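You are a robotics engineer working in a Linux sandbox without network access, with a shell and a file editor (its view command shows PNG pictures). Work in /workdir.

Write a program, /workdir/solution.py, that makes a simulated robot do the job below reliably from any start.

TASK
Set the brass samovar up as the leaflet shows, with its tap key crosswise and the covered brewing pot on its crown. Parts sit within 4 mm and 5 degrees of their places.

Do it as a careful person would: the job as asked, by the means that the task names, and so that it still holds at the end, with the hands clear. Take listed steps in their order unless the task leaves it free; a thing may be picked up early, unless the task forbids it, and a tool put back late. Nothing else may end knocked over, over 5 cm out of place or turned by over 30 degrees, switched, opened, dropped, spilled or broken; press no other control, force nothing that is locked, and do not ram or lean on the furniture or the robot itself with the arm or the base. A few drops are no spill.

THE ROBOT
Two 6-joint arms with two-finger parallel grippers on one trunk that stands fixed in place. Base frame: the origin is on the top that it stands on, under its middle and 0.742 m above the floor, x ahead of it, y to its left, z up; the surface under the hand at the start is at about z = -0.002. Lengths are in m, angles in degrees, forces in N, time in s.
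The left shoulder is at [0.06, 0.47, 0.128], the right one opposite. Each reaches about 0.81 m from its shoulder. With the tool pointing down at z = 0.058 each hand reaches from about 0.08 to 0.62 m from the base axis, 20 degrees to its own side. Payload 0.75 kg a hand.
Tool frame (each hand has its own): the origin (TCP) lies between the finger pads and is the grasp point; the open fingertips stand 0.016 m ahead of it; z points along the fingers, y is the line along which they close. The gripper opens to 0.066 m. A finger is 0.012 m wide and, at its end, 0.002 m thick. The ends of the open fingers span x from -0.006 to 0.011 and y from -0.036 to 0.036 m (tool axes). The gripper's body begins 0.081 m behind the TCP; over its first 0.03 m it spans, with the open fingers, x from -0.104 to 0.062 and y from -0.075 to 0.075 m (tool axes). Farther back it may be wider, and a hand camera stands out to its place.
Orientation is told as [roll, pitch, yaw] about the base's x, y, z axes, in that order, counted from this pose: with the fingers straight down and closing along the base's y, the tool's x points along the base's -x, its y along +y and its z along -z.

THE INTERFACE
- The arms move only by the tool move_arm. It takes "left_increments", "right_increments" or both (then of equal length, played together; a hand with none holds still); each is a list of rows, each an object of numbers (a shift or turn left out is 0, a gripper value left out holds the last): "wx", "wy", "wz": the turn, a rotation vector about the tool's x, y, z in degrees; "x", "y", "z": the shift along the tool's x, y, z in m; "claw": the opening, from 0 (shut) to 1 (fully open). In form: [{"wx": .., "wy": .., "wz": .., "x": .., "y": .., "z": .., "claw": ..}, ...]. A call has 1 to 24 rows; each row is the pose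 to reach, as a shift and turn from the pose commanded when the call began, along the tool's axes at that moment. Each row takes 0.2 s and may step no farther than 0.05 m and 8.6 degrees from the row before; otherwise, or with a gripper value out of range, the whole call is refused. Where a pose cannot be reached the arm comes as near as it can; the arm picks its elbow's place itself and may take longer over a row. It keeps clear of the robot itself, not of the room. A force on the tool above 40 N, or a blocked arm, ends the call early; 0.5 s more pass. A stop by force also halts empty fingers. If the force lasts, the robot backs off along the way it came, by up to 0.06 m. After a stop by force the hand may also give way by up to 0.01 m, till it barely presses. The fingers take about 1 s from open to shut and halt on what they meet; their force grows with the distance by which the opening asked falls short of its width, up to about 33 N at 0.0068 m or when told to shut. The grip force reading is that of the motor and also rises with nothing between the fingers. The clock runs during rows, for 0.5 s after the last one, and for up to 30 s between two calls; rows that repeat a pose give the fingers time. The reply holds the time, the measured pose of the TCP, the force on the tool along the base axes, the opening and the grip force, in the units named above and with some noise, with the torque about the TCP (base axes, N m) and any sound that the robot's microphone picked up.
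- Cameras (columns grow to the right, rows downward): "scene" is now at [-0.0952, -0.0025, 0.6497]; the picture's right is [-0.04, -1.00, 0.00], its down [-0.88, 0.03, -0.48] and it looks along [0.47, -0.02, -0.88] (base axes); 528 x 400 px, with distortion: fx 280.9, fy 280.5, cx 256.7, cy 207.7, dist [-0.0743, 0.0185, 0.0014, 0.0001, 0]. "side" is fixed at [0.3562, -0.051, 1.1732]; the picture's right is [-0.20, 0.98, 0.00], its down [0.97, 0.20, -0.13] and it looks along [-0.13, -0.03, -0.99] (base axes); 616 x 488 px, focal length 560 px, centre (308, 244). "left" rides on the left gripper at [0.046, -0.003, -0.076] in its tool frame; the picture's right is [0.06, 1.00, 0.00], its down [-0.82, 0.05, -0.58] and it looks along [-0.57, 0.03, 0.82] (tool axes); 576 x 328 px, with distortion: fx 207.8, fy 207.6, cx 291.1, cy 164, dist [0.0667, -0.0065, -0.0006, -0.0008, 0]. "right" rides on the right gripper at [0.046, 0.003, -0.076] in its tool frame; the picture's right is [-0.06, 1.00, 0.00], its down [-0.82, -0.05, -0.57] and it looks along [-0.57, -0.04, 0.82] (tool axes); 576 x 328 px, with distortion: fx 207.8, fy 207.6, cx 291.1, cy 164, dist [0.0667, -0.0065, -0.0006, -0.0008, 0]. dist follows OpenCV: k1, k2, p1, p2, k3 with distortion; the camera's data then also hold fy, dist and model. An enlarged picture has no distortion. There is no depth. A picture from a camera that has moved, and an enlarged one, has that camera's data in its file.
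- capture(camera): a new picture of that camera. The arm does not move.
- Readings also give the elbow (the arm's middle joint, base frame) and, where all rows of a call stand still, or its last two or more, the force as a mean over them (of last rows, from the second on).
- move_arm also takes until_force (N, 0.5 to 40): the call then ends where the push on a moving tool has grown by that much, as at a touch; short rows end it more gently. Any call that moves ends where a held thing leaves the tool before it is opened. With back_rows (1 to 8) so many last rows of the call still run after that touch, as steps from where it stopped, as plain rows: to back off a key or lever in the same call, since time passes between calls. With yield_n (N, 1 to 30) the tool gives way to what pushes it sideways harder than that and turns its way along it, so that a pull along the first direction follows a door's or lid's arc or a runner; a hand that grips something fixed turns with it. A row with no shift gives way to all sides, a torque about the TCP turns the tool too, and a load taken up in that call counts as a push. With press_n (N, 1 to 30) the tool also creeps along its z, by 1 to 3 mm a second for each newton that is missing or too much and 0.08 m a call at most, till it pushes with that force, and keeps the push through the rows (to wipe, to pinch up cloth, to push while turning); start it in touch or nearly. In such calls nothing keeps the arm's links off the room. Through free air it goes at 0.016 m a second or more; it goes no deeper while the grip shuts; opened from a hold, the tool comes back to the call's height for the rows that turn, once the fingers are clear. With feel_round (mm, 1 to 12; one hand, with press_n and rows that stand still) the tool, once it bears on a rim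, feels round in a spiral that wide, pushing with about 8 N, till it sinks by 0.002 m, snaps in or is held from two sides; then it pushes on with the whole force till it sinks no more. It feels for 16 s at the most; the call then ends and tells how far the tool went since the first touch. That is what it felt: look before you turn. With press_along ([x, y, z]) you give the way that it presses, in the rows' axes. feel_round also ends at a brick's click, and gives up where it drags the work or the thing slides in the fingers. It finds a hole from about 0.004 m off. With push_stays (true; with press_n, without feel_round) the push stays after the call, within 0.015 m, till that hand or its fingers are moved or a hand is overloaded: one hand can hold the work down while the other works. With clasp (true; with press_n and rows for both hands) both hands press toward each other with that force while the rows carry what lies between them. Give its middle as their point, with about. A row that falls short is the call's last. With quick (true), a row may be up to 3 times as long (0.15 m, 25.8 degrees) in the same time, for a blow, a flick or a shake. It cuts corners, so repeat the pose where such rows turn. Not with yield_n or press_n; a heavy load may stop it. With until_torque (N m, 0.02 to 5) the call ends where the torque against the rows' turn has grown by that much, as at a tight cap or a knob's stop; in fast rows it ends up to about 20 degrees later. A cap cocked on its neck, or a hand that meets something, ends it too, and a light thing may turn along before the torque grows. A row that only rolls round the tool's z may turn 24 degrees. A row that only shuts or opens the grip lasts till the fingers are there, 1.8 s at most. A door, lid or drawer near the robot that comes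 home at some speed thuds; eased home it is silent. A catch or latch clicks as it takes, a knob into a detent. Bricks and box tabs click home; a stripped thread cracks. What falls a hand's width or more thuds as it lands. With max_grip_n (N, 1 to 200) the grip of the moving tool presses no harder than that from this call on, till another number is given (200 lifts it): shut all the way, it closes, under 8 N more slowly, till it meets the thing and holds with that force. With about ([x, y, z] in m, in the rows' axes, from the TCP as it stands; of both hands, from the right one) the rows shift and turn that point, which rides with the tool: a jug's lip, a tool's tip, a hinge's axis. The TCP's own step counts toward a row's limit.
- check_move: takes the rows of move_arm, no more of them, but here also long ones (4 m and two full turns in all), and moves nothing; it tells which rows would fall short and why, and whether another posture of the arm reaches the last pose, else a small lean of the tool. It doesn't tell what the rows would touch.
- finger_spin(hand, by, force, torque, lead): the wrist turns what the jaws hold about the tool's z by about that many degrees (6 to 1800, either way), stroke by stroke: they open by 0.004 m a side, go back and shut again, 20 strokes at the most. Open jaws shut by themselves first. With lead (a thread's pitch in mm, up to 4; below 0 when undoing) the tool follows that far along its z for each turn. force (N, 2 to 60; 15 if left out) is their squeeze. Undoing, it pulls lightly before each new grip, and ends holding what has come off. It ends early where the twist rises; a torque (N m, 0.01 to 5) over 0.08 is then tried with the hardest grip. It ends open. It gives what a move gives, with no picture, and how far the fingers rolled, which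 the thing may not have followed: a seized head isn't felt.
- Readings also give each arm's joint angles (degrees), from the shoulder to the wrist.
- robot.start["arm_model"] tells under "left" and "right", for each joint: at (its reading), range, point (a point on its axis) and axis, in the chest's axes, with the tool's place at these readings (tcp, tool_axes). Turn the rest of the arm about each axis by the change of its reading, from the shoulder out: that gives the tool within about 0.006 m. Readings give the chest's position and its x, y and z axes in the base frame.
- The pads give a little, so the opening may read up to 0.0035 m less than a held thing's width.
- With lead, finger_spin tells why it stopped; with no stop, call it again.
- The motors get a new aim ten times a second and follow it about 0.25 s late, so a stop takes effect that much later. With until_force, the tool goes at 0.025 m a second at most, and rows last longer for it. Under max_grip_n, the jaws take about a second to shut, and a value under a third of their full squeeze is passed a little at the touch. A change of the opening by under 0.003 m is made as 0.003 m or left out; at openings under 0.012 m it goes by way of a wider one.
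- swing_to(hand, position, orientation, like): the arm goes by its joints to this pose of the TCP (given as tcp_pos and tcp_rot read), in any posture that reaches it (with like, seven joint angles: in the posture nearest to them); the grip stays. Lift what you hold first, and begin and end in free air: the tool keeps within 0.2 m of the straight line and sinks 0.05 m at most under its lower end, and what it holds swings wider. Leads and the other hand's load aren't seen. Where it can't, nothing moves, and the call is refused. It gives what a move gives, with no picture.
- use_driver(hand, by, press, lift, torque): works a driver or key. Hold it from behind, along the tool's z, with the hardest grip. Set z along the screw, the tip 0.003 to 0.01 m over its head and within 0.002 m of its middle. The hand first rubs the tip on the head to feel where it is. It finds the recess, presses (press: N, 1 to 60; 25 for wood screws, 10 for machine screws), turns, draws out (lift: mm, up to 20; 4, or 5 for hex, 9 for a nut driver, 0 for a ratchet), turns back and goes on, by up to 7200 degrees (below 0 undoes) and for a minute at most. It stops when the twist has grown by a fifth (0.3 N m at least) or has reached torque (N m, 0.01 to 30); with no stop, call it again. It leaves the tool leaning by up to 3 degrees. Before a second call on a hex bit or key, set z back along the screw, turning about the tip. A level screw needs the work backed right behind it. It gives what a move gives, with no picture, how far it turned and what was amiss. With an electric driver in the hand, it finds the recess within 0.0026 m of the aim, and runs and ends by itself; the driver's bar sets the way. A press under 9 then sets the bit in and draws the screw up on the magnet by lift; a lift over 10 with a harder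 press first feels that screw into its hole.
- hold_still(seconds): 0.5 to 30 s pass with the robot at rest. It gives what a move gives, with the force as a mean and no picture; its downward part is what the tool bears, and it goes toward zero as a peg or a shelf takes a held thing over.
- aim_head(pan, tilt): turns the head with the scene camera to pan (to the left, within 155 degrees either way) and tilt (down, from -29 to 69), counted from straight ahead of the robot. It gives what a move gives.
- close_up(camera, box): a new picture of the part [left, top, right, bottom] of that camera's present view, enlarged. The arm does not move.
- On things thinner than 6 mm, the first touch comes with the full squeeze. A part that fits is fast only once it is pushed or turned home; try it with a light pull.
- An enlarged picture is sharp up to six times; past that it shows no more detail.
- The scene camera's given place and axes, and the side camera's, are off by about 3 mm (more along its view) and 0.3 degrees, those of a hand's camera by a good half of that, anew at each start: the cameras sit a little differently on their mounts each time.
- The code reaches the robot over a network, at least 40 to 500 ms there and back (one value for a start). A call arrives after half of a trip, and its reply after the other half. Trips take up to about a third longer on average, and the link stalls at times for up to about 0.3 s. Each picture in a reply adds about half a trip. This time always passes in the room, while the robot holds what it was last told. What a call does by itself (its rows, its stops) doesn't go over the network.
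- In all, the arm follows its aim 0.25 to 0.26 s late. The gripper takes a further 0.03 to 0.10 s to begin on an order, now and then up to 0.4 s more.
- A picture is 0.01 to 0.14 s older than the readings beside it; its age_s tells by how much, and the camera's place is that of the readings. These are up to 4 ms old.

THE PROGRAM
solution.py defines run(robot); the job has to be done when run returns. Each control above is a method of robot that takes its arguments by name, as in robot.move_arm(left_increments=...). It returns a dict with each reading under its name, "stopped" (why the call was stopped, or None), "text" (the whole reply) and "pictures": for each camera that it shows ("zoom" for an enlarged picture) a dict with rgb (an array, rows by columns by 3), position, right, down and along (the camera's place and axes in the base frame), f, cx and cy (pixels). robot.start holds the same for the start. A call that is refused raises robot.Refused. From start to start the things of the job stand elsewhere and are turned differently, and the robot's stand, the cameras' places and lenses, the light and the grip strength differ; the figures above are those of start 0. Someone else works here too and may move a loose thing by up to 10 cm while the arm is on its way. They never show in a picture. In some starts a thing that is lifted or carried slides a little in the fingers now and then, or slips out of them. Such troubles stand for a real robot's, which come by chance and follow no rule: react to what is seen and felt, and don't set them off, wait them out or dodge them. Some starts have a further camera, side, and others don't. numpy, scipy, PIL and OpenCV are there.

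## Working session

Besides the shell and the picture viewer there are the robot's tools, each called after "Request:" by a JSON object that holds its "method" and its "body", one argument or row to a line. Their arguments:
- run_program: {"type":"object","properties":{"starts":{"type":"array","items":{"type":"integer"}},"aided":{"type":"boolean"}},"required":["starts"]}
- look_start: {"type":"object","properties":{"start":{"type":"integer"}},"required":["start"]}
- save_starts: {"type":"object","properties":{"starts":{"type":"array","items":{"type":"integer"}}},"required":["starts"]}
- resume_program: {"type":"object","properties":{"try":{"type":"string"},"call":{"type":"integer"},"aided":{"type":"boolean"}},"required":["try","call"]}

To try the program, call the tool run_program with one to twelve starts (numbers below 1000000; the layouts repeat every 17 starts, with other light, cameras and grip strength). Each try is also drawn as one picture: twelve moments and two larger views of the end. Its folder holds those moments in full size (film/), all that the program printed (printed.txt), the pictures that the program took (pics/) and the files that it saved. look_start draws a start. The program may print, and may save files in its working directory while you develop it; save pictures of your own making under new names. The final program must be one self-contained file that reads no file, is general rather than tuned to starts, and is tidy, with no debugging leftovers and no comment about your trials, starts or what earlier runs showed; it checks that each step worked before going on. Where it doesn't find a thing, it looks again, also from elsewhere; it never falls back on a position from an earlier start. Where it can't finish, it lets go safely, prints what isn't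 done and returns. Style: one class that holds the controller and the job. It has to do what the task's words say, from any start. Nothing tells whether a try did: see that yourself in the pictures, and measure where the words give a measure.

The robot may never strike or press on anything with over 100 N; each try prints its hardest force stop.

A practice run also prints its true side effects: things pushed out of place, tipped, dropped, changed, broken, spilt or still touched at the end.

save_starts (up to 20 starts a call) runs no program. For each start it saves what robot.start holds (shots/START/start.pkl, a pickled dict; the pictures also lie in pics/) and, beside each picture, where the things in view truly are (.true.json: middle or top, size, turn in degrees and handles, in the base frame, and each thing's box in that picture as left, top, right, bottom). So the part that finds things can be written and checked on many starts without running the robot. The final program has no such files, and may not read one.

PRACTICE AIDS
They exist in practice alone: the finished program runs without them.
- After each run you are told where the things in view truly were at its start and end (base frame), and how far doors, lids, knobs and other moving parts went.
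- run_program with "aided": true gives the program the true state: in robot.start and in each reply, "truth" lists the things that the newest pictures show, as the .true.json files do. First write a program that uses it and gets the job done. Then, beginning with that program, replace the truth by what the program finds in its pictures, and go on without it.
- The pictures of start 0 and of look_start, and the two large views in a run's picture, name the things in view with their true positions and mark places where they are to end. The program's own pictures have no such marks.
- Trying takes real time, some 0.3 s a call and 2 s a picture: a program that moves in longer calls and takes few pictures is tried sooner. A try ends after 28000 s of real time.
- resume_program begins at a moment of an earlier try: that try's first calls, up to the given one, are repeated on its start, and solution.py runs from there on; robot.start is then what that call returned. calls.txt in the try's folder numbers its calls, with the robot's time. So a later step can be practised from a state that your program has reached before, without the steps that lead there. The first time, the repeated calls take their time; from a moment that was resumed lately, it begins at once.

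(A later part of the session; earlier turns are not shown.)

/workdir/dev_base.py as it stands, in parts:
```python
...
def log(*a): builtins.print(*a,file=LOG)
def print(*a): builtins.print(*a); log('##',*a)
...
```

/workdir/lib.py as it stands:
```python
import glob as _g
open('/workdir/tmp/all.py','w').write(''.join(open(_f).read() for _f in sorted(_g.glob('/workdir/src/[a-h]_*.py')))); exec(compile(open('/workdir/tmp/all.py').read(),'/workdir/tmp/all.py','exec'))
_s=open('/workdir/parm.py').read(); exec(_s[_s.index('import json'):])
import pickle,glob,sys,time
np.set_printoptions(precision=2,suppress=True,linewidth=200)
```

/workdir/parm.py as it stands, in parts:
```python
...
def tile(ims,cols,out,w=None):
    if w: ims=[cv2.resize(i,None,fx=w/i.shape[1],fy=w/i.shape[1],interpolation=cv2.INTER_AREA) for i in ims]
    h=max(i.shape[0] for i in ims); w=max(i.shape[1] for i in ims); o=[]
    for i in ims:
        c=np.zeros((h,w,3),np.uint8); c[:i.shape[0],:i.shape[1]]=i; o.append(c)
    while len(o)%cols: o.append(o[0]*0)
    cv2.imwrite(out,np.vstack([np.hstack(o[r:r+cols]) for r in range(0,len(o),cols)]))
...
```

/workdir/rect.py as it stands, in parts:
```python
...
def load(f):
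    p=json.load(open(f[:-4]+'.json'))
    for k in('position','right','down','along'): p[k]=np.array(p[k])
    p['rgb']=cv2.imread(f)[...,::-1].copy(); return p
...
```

View /workdir/runs/010_start9/film.png

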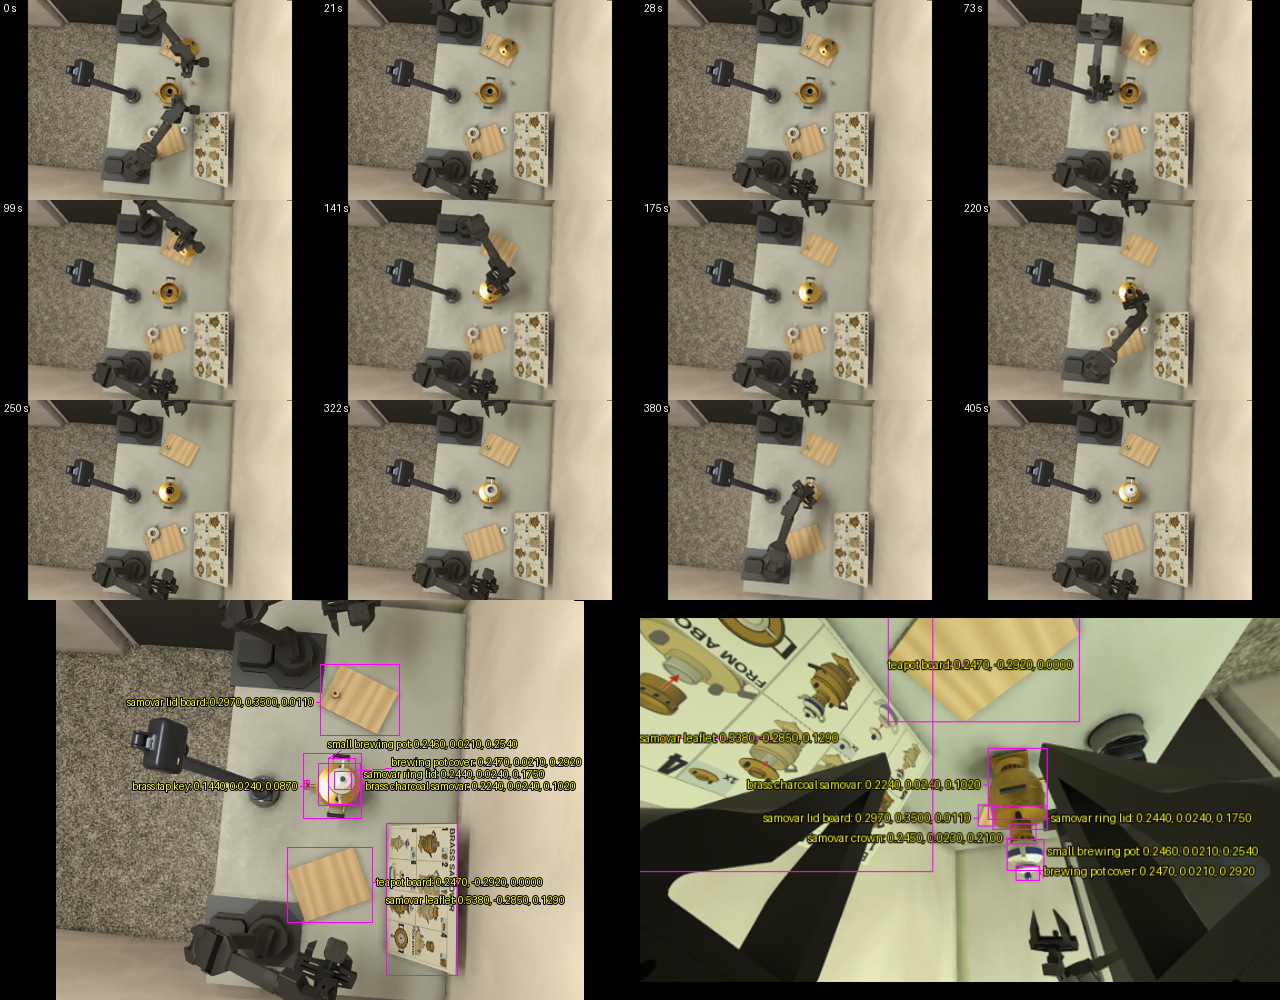

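```bash
cd /workdir && for s in 2 16; do echo == $s; grep -v -e '     see' -e MISS -e LOCATE runs/010_start$s/log.txt | grep -v '  lower' | cut -c1-130 | awk 'NR<=44 || /final/'; done; sed -n '/PLAN pot/,/Setback/p' runs/010_start2/log.txt | grep -e lower -e 'see pot' | tail -9 | cut -c1-150
```

```text
== 2
PLAN key [28 t=10] cost=4.4 left heading=270 tilt=-20 spot=None turn=0
  gripped key [41 t=36] width=27.6 force=30.2 off=[-0.3  0.9 -0.4 -0.4 -0.   0.2]
  entry key [61 t=53] [-0.4  0.1 26.8  0.   0.4 -1.2] size=1.013
  down key [66 t=59] [ 1.2 -0.9 -0.3 -0.6 -0.3 -1.1] size=1.013
  seen key [68 t=59] [ 1.9 -2.  -0.1 -2.  -2.  -0.8] size=1.013
  released key [73 t=64] [-0.9  0.2 -0.  -0.5  0.7 -1. ] size=1.014
PLAN lid [85 t=77] cost=5.6 left heading=225 tilt=40 spot=None turn=180
  gripped lid [94 t=97] width=53.6 force=30.2 off=[-0.2  0.6  0.1  0.3  0.2 -0. ]
  entry lid [117 t=124] [ 0.2 -0.  42.   0.3 -0.7 -0.4] size=1.014
  down lid [123 t=132] [ 0.8 -2.2 -0.2 -1.  -0.6  0.1] size=1.014
  seen lid [125 t=132] [-0.2 -1.6  0.   0.1 -0.   0.1] size=1.014
  released lid [130 t=138] [ 0.6 -0.8 -0.  -0.1 -0.1 -1.1] size=1.014
PLAN crown [140 t=145] cost=6.2 right heading=45 tilt=-30 spot=None turn=240
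  gripped crown [151 t=168] width=54.6 force=29.6 off=[ 1.8  0.5  0.3 -0.1 -0.1 -0.1]
  entry crown [166 t=182] [ 0.8 -0.2 22.  -0.7 -0.2  0.1] size=1.014
  down crown [170 t=188] [ 1.3 -0.4  0.5  0.2 -1.   0.5] size=1.014
  seen crown [172 t=188] [ 0.4 -0.2  0.7  0.3  0.2  0.4] size=1.014
  released crown [177 t=193] [-0.4 -0.4  0.4  0.1  0.   0.4] size=1.014
PLAN pot [187 t=200] cost=3.4 right heading=315 tilt=-30 spot=None turn=0
  gripped pot [194 t=215] width=49.3 force=29.5 off=[-1.  -1.   0.  -0.1 -0.  -0.2]
  entry pot [212 t=238] [-0.3 -0.3 12.6 -0.2  0.2  0.4] size=1.013
  down pot [214 t=240] [ 0.4  0.1  8.   1.4 -0.7  0.1] size=1.013
  seen pot [216 t=240] [ 0.4 -0.1  7.8  1.3 -0.7  0.1] size=1.013
## Setback: the pot does not go down to its seat.
PLAN pot [217 t=243] cost=1.9 right heading=315 tilt=-30 spot=None turn=0
  entry pot [228 t=250] [-0.2 -0.8 11.2 -0.4  0.2 -0. ] size=1.013
  down pot [231 t=254] [ 0.   0.3  3.1  1.4 -0.9  0.1] size=1.013
  seen pot [233 t=254] [-0.3  0.3  2.9  1.3 -0.8  0.1] size=1.013
  released pot [238 t=260] [-0.9  1.1  1.  -2.9 -0.9  0.7] size=1.013
PLAN cover [248 t=267] cost=5.8 right heading=75 tilt=-30 spot=None turn=285
  gripped cover [257 t=286] width=13.6 force=30.2 off=[-0.2 -0.3  1.3 -0.  -0.  -0.2]
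  entry cover [275 t=308] [ 0.4  0.2 11.4 -0.4  0.2 -0.6] size=1.013
  down cover [278 t=312] [-1.3  0.4  1.3  0.8 -0.7 -0.8] size=1.013
  seen cover [280 t=312] [-0.9  0.3  0.8  0.4 -0.8 -0.3] size=1.013
  released cover [285 t=319] [-1.5 -0.2  0.2 -0.2  0.3  0. ] size=1.013
PLAN cover [292 t=328] cost=5.7 right heading=0 tilt=-70 spot=None turn=285
  gripped cover [305 t=349] width=0.0 force=22.8 off=[-0.1  0.7 -0.4 -0.2  0.2  0.1]
## Setback: the right hand has missed the cover.
PLAN cover [314 t=362] cost=5.7 right heading=0 tilt=-70 spot=None turn=285
  gripped cover [325 t=380] width=0.0 force=23.8 off=[ 0.1  1.1 -1.1 -0.4  0.4  0.2]
## Setback: the right hand has missed the cover.
PLAN cover [334 t=392] cost=5.7 right heading=0 tilt=-70 spot=None turn=285
  gripped cover [347 t=414] width=0.0 force=23.1 off=[-0.2 -0.1  0.9 -0.3  0.1  0.2]
## Setback: the right hand has missed the cover.
final key 2.1mm 2.3deg [-2.   0.3 -0.8 -0.3 -0.6 -2.2]
final lid 0.8mm 1.1deg [  0.5   0.6   0.    0.   -0.2 178.9]
final crown 1.7mm 2.9deg [   1.7    0.2   -0.2   -3.5    0.  -119.9]
final pot 2.5mm 0.8deg [ 2.4 -0.1  0.5  0.2  0.1  0.7]
final cover 3.5mm 0.3deg [  3.1  -1.6   0.6   0.2   0.3 -74.8]
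== 16
PLAN key [28 t=11] cost=4.5 left heading=90 tilt=-20 spot=None turn=180
  gripped key [38 t=46] width=27.0 force=25.1 off=[-0.8  0.1 -0.4 -0.1  0.2 -0.2]
  entry key [57 t=71] [-0.5  0.1 24.5  0.1  0.4  0.2] size=0.941
  down key [61 t=78] [-0.2 -2.1 -0.2 -0.4 -0.2 -0.1] size=0.941
  seen key [63 t=78] [ 0.5 -2.5 -0.2 -1.2 -0.5  0.2] size=0.942
  released key [68 t=85] [ 0.2 -0.8  1.5  0.6  0.3 -0.2] size=0.942
PLAN lid [79 t=96] cost=5.0 left heading=30 tilt=-20 spot=None turn=180
  gripped lid [90 t=122] width=50.8 force=24.6 off=[-1.1  2.4  0.5 -0.1 -0.4 -0.2]
  entry lid [112 t=156] [ 0.8 -0.5 37.4  0.2 -0.4 -0.2] size=0.940
  down lid [118 t=165] [ 0.5 -1.1 -0.7 -1.1 -0.5  0.1] size=0.940
  seen lid [120 t=165] [ 0.7 -0.8  0.1 -0.2 -0.  -0.2] size=0.940
  released lid [125 t=172] [-0.2  1.5  0.  -0.1  0.  -0.3] size=0.940
PLAN crown [135 t=183] cost=4.5 right heading=165 tilt=-30 spot=None turn=150
  gripped crown [146 t=209] width=50.2 force=25.0 off=[ 0.4 -1.5 -0.3 -0.4 -0.   0.4]
  entry crown [167 t=238] [-0.3  0.  22.  -0.1  0.  -0.4] size=0.940
  down crown [171 t=244] [ 0.1  0.9 -0.   0.8 -0.9  0.1] size=0.940
  seen crown [173 t=244] [-0.6  0.3  0.  -0.2 -0.1 -0.7] size=0.940
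  released crown [178 t=250] [-0.7 -0.3 -0.1  0.1  0.3 -0.8] size=0.940
PLAN pot [188 t=260] cost=3.9 right heading=165 tilt=50 spot=None turn=0
  gripped pot [199 t=287] width=45.5 force=25.0 off=[ 1.1  0.2  1.1 -0.2 -0.5  0. ]
  entry pot [219 t=316] [ 1.2  0.5  9.3  0.4 -0.7 -0.7] size=0.939
  down pot [221 t=318] [ 4.3  4.2  8.7  1.9 -1.9 -0.4] size=0.939
  seen pot [223 t=318] [ 4.   3.9  8.3  1.8 -1.8 -0.5] size=0.939
## Setback: the pot does not go down to its seat.
PLAN pot [224 t=322] cost=1.9 right heading=165 tilt=50 spot=None turn=0
  entry pot [237 t=337] [-0.8  0.  10.2  0.2  0.5 -0.3] size=0.939
  down pot [240 t=341] [-0.  -0.2  1.5  1.1 -0.6 -0. ] size=0.939
  seen pot [242 t=341] [-0.7 -0.7  1.5  0.6 -0.2  0.1] size=0.939
  released pot [247 t=347] [-1.  -1.4  1.2 -0.6 -0.  -0.1] size=0.939
PLAN cover [257 t=355] cost=9.5 right heading=210 tilt=-40 spot=None turn=105
  gripped cover [269 t=385] width=12.8 force=24.9 off=[ 0.1  1.2  1.4  0.  -0.2  0.2]
  entry cover [288 t=417] [-0.3  0.5 10.4  0.   0.4 -0.4] size=0.938
  down cover [291 t=421] [ 2.5 -1.2  0.2  1.  -0.7 -0.2] size=0.938
  seen cover [293 t=421] [ 2.  -0.3  0.5  1.6 -0.3 -3.1] size=0.938
  released cover [298 t=428] [ 0.4 -1.2 -0.2  0.2 -0.  -3.4] size=0.938
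PLAN cover [305 t=438] cost=6.5 left heading=165 tilt=-70 spot=None turn=120
  gripped cover [317 t=464] width=0.0 force=19.3 off=[-0.2  0.1  0.8 -0.3  0.   0.1]
## Setback: the left hand has missed the cover.
PLAN cover [326 t=478] cost=6.5 left heading=165 tilt=-70 spot=None turn=120
  gripped cover [340 t=507] width=0.0 force=17.1 off=[ 0.9  0.3 -0.2  0.2 -0.1  0.2]
## Setback: the left hand has missed the cover.
PLAN cover [349 t=521] cost=6.5 left heading=165 tilt=-70 spot=None turn=120
  gripped cover [359 t=544] width=0.0 force=17.2 off=[-0.4  0.1  0.8  0.  -0.2  0.1]
## Setback: the left hand has missed the cover.
final key 0.8mm 0.6deg [  0.7   0.3  -0.1   0.2   0.3 179.5]
final lid 1.4mm 0.4deg [ -1.2  -0.7  -0.   -0.1   0.  179.6]
final crown 1.0mm 0.6deg [  0.2   0.9  -0.4   0.7   0.4 148.8]
final pot 2.7mm 0.2deg [ 2.6  0.7  0.1  0.1 -0.1 -0.1]
final cover 3.8mm 0.1deg [  3.5   1.6   0.1  -0.1  -0.1 101.5]
     see pot     right  [271 t=305] m=0.80 n=153 chi=2 d=[ 0.3  0.2 -0.4  0.1 -0.5 -0.1  0. ] err=[0.2 0.1 1.2] yaw=-0 tilt=0/0
     see pot     scene  [272 t=305] m=0.83 n=254 chi=1 d=[ 0.1  0.2 -0.   0.3 -0.1 -0.  -0. ] err=[0.2 0.1 1.3] yaw=-0 tilt=0/0
     see pot     right  [274 t=308] m=0.82 n=143 chi=2 d=[ 0.3 -0.5 -0.4 -0.9 -0.1 -0.1 -0. ] err=[0.2 0.  1.2] yaw=-0 tilt=0/0
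     see pot     scene  [275 t=308] m=0.84 n=200 chi=1 d=[ 0.1  0.4  0.2  0.5 -0.1 -0.   0. ] err=[0.2 0.1 1.2] yaw=-0 tilt=0/0
     lower [276 t=310] asked,went,depth=[11.4 10.  11.4]
     lower [277 t=311] asked,went,depth=[16.4  9.9 11.4]
     lower [278 t=312] asked,went,depth=[21.4 10.3 11.4]
     see pot     right  [279 t=312] m=0.79 n=144 chi=19 d=[-0.4 -0.8  0.1 -0.5 -0.9 -0.   0. ] err=[1.2 0.  0.2] yaw=-0 tilt=0/1
     see pot     scene  [280 t=312] m=0.90 n=171 chi=35 d=[-0.5 -0.3  0.3  0.3 -0.8 -0.   0. ] err=[ 1.  -0.   0.2] yaw=-0 tilt=0/1
```

```bash
cd /workdir && cat > show.py <<'EOF'
import pickle,sys,cv2,numpy as np
from lib import tile
run,lo,hi=sys.argv[1],int(sys.argv[2]),int(sys.argv[3]); cols=int(sys.argv[4]) if len(sys.argv)>4 else 3; raw=len(sys.argv)>5
d=pickle.load(open(f'runs/{run}/log.pkl','rb')); ims=[]
for p in d['pics']:
    if lo<=p['call']<=hi:
        im=cv2.imdecode(p['png'],1)
        for i,(n,m,px) in enumerate(p['drawn']):
            col=[(0,255,0),(255,0,255),(0,200,255),(255,255,0)][i%4]
            if not raw:
                for u in px.astype(float): cv2.circle(im,tuple(int(x*16) for x in u),12,col,-1,cv2.LINE_AA,4)
            cv2.putText(im,f'{n} {m:.2f}',(3,32+16*i),0,.5,col,1)
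        cv2.putText(im,f"{p['call']} {p['camera']}",(3,14),0,.5,(0,0,255),1); ims.append(im)
tile(ims,cols,'tmp/show.png',w=min(640,1500//cols))
EOF
python show.py 010_start2 209 216 2 raw; grep -e '\[21[0-6] t' runs/010_start2/log.txt | cut -c1-150
```

```text
     see samovar scene  [210 t=233] m=0.90 n=168 chi=1 d=[-0.2  0.1  0.   0.1  0.1 -0.1  0. ] err=[ 0.4 -0.9  0.3] yaw=-0 tilt=0/0
    MISS crown   scene  [210 t=233] m=0.00 n=0 err=[ 1.  -2.7 -0.3] yaw=5 tilt=3/0
     see pot     scene  [210 t=233] m=0.87 n=341 chi=2 d=[ 0.4  0.3  1.2  0.3 -0.3  0.1  0.1] err=[1.2 0.1 0.8] yaw=-0 tilt=3/3
  entry pot [212 t=238] [-0.3 -0.3 12.6 -0.2  0.2  0.4] size=1.013
     lower [213 t=239] asked,went,depth=[12.   4.5 12.6]
     lower [214 t=240] asked,went,depth=[17.   4.9 12.6]
  down pot [214 t=240] [ 0.4  0.1  8.   1.4 -0.7  0.1] size=1.013
     see samovar right  [215 t=240] m=0.85 n=54 chi=0 d=[-1.   1.5  0.1  0.7  0.4 -0.1 -0.1] err=[ 0.4 -0.9  0.3] yaw=-0 tilt=0/0
    MISS crown   right  [215 t=240] m=0.00 n=0 err=[-0.  -2.7 -0.3] yaw=5 tilt=3/1
     see pot     right  [215 t=240] m=0.88 n=287 chi=0 d=[ 0.1 -0.3 -0.2 -0.2  0.1 -0.1  0. ] err=[0.6 0.  0.9] yaw=-0 tilt=4/4
     see samovar scene  [216 t=240] m=0.90 n=170 chi=2 d=[-0.4 -0.   0.   0.1  0.2 -0.1  0. ] err=[ 0.4 -0.9  0.3] yaw=-0 tilt=0/0
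    MISS crown   scene  [216 t=240] m=0.00 n=0 err=[-0.1 -2.7 -0.3] yaw=5 tilt=3/1
     see pot     scene  [216 t=240] m=0.85 n=351 chi=2 d=[ 0.2  0.2  1.   0.2 -0.3  0.1  0. ] err=[0.6 0.  1.1] yaw=-0 tilt=4/4
  seen pot [216 t=240] [ 0.4 -0.1  7.8  1.3 -0.7  0.1] size=1.013
```

View /workdir/tmp/show.png

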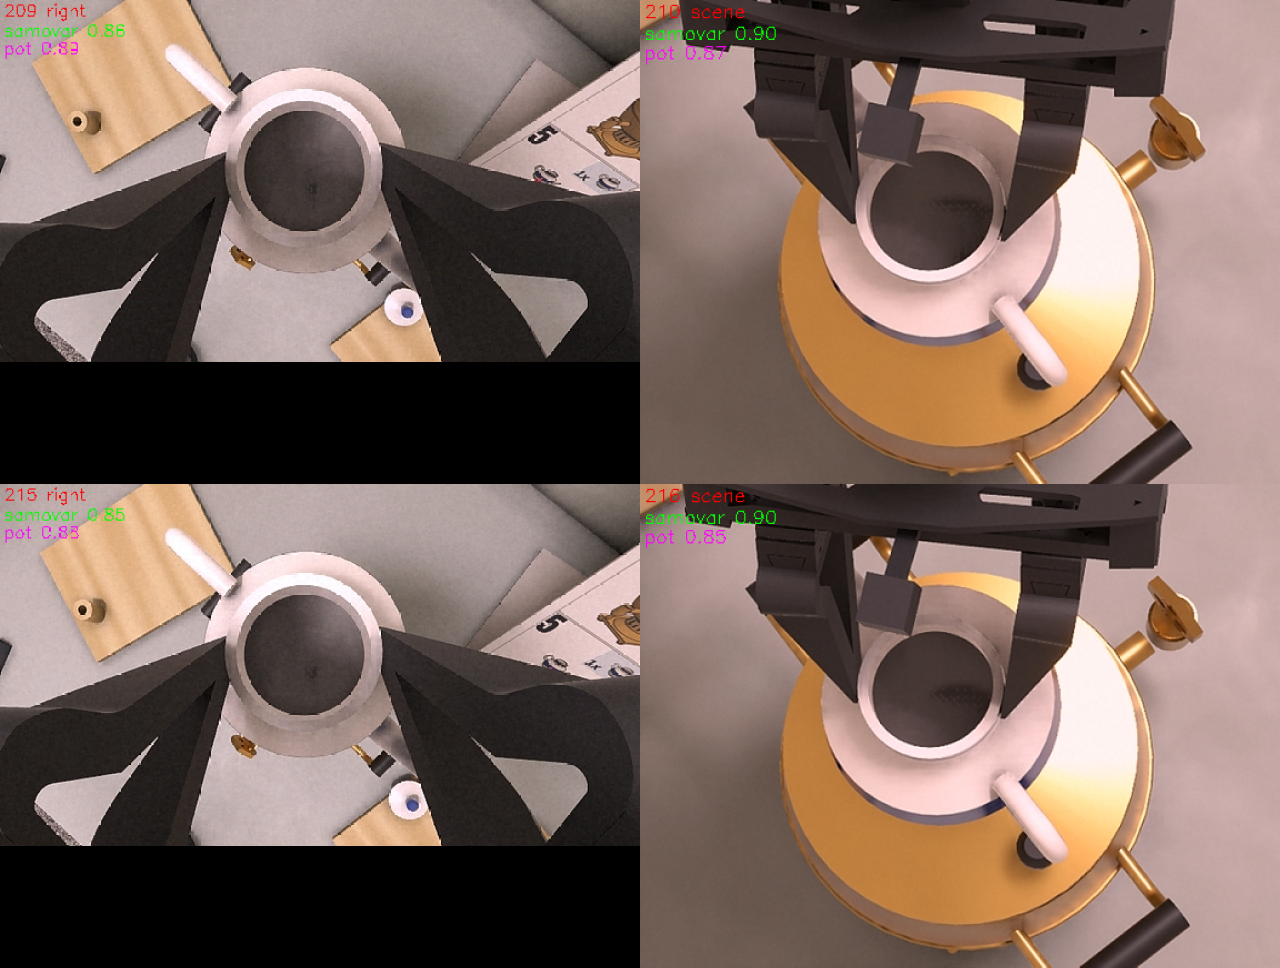

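```bash
cd /workdir && sed -n '/released crown/,/entry pot/p' runs/010_start2/log.txt | grep crown | cut -c1-150; echo; sed -n '/released crown/,/Setback/p' runs/010_start16/log.txt | grep -e crown -e lower | cut -c1-150 ; python - <<'EOF'
import pickle,numpy as np
np.set_printoptions(precision=2,suppress=True,linewidth=200)
d=pickle.load(open('/workdir/runs/010_start16/log.pkl','rb'))
for m in d['moves']:
    if 205<=m['call']<=241: print(m['call'],m['n'],'dq',np.degrees(m['q']-m['q0']),'cmd-q',np.degrees(m['cmd']-m['q']),m['slack'],m['force'])
EOF
```

```text
  released crown [177 t=193] [-0.4 -0.4  0.4  0.1  0.   0.4] size=1.014
     see crown   scene  [181 t=200] m=0.88 n=333 chi=2 d=[-0.1 -0.2 -1.3  0.3  0.1 -0.  -0.1] err=[ 1.3 -0.8 -0.2] yaw=5 tilt=0/0
     see crown   right  [182 t=200] m=0.84 n=308 chi=3 d=[ 1.   1.8  2.9  0.2 -0.5 -0.  -0. ] err=[ 1.2 -0.8 -0.1] yaw=5 tilt=0/0
    MISS crown   right  [202 t=228] m=0.00 n=0 err=[ 0.8 -0.8  0.3] yaw=5 tilt=0/0
    MISS crown   scene  [203 t=228] m=0.00 n=0 err=[ 0.8 -0.8  0.3] yaw=5 tilt=0/0
     see crown   left   [204 t=228] m=0.68 n=253 chi=51 d=[-0.  -1.  -0.3  2.6  0.9  0.  -0.4] err=[ 1.  -2.7 -0.2] yaw=5 tilt=3/0
    MISS crown   right  [206 t=231] m=0.00 n=0 err=[ 1.  -2.7 -0.3] yaw=5 tilt=3/0
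    MISS crown   scene  [207 t=231] m=0.00 n=0 err=[ 1.  -2.7 -0.3] yaw=5 tilt=3/0
    MISS crown   right  [209 t=233] m=0.00 n=0 err=[ 1.  -2.7 -0.3] yaw=5 tilt=3/0
    MISS crown   scene  [210 t=233] m=0.00 n=0 err=[ 1.  -2.7 -0.3] yaw=5 tilt=3/0

  released crown [178 t=250] [-0.7 -0.3 -0.1  0.1  0.3 -0.8] size=0.940
     see crown   side   [182 t=260] m=0.82 n=253 chi=1 d=[ 0.6 -0.7 -0.  -0.1 -0.2  0.  -0.1] err=[-0.7  1.5  0.1] yaw=-1 tilt=0/0
     see crown   scene  [183 t=260] m=0.89 n=338 chi=2 d=[-0.2 -0.5 -0.5 -0.4 -0.   0.  -0. ] err=[-0.8  1.5  0.1] yaw=-1 tilt=0/0
    MISS crown   right  [208 t=300] m=0.00 n=0 err=[-0.8  1.5  0.2] yaw=-1 tilt=0/0
    MISS crown   scene  [209 t=300] m=0.55 n=98 err=[-0.8  1.5  0.2] yaw=-1 tilt=0/0
     see crown   side   [210 t=300] m=0.84 n=221 chi=2 d=[ 1.  -1.1 -0.3 -0.  -0.   0.  -0.4] err=[-0.8  1.6 -0. ] yaw=-1 tilt=0/0
    MISS crown   right  [212 t=305] m=0.00 n=0 err=[-0.8  1.5 -0.1] yaw=-1 tilt=0/0
     see crown   scene  [213 t=305] m=0.57 n=33 chi=2 d=[ 0.1 -0.5  0.3  0.9  0.6 -0.   1. ] err=[-0.8  1.5 -0.1] yaw=-1 tilt=0/0
    MISS crown   right  [215 t=308] m=0.00 n=0 err=[-0.8  1.5 -0.1] yaw=-1 tilt=0/0
     see crown   scene  [216 t=308] m=0.68 n=88 chi=698 d=[ 2.9  4.6 -1.5 -0.4  1.2  0.   0.4] err=[ 2.6  6.3 -1.5] yaw=-1 tilt=1/0
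     lower [220 t=317] asked,went,depth=[9.3 0.7 9.3]
     lower [221 t=318] asked,went,depth=[14.3  0.8  9.3]
    MISS crown   right  [222 t=318] m=0.00 n=0 err=[ 0.6  4.3 -3.5] yaw=-1 tilt=1/6
    MISS crown   scene  [223 t=318] m=0.00 n=0 err=[ 0.6  4.3 -3.5] yaw=-1 tilt=1/6
206 4 dq [-0.6  11.07 -1.88  0.04 -9.74  0.37] cmd-q [-0.27  0.28 -0.99 -0.05 -0.33  0.37] [-1.  1. -1. -1. -1.  1.] [-2.5, -4.6, -3.4]
211 3 dq [-0.21 -0.05  5.19  0.03 -4.1   0.69] cmd-q [-0.2  -1.06  0.06 -0.44 -0.18  0.66] [-1. -1.  1. -1. -1.  1.] [2.2, 5.9, 0.6]
214 3 dq [-0.16 -0.41  2.02 -1.05 -1.38  1.19] cmd-q [-0.13 -1.09  0.24  0.03 -0.65  0.18] [-1. -1.  1. -1. -1.  1.] [3.8, 5.5, 1.0]
217 5 dq [ 0.12  0.92 -1.42  0.06 -0.06  0.27] cmd-q [ 0.21  0.16 -0.55 -0.05 -0.58 -0.08] [ 1.  1. -1. -1. -1.  1.] [-2.1, -4.2, -4.0]
218 5 dq [-0.13  0.32 -0.04  0.25 -0.43 -0.19] cmd-q [-0.16  0.44 -0.61 -0.29 -0.13  0.11] [-1.  1. -1. -1. -1.  1.] [-1.6, -1.5, -1.1]
219 5 dq [-0.11  0.33  0.09  0.21  0.26 -0.05] cmd-q [-0.1   0.27  0.2  -0.49 -0.39  0.16] [-1.  1.  1. -1. -1.  1.] [-1.0, 0.3, 0.9]
220 4 dq [-0.12 -0.2   1.12 -0.14 -2.33 -0.17] cmd-q [ 0.01  0.44  0.89 -0.68  0.18  0.77] [-1.  1.  1. -1. -1.  1.] [1.3, 2.1, 7.6]
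221 2 dq [ 0.06 -0.16  0.5  -0.39 -0.8   0.43] cmd-q [-0.05  0.59  1.37 -0.49  0.04  0.59] [-1.  1.  1. -1. -1.  1.] [-0.3, 1.8, 10.0]
224 4 dq [ 0.8  -0.07 -6.78  1.18 10.29 -1.81] cmd-q [ 0.07 -0.8  -0.53  0.11 -0.25 -0.25] [ 1. -1. -1.  1.  1. -1.] [-0.7, -0.8, -3.5]
225 1 dq [-1.23  1.28 -3.57  1.46  1.14 -1.19] cmd-q [-0.35  0.24 -0.67  0.49 -0.34 -0.51] [-1.  1. -1.  1.  1. -1.] [-3.3, -4.5, -4.7]
230 3 dq [ 0.6  -1.98  8.3  -1.17 -6.7   1.23] cmd-q [ 0.13 -1.15  0.34 -0.06 -0.79  0.23] [ 1. -1.  1. -1. -1.  1.] [3.9, 4.7, 1.2]
233 2 dq [-0.05 -0.74  2.55 -1.16 -2.7   1.24] cmd-q [-0.56 -1.23  0.62  0.26 -0.98 -0.14] [-1. -1.  1. -1. -1.  1.] [4.0, 5.1, 1.4]
236 5 dq [-0.19 -0.18  0.66  0.04 -0.48 -0.05] cmd-q [-0.38 -1.06  0.22  0.22 -0.49 -0.09] [-1. -1.  1. -1. -1.  1.] [3.0, 4.9, 1.4]
237 5 dq [ 0.02 -0.03  0.02  0.62 -0.03 -0.11] cmd-q [ 0.16 -1.03 -0.52 -0.41 -0.46  0.04] [ 1. -1. -1. -1. -1.  1.] [-0.1, 0.1, -3.2]
238 4 dq [ 0.01 -0.26  2.12 -0.59 -1.98  0.38] cmd-q [ 0.14 -0.77  0.28 -0.19 -0.42  0.13] [ 1. -1.  1. -1. -1.  1.] [2.8, 4.7, 2.2]
239 2 dq [-0.03 -0.27  0.61 -0.05 -0.85 -0.01] cmd-q [ 0.17 -0.48  0.6  -0.34 -0.51  0.39] [ 1. -1.  1. -1. -1.  1.] [2.0, 2.7, 3.7]
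240 2 dq [ 0.04 -0.3   0.77 -0.37 -1.15  0.34] cmd-q [ 0.13 -0.15  0.75 -0.18 -0.29  0.32] [ 1. -1.  1. -1. -1.  1.] [1.4, 3.4, 5.0]
```

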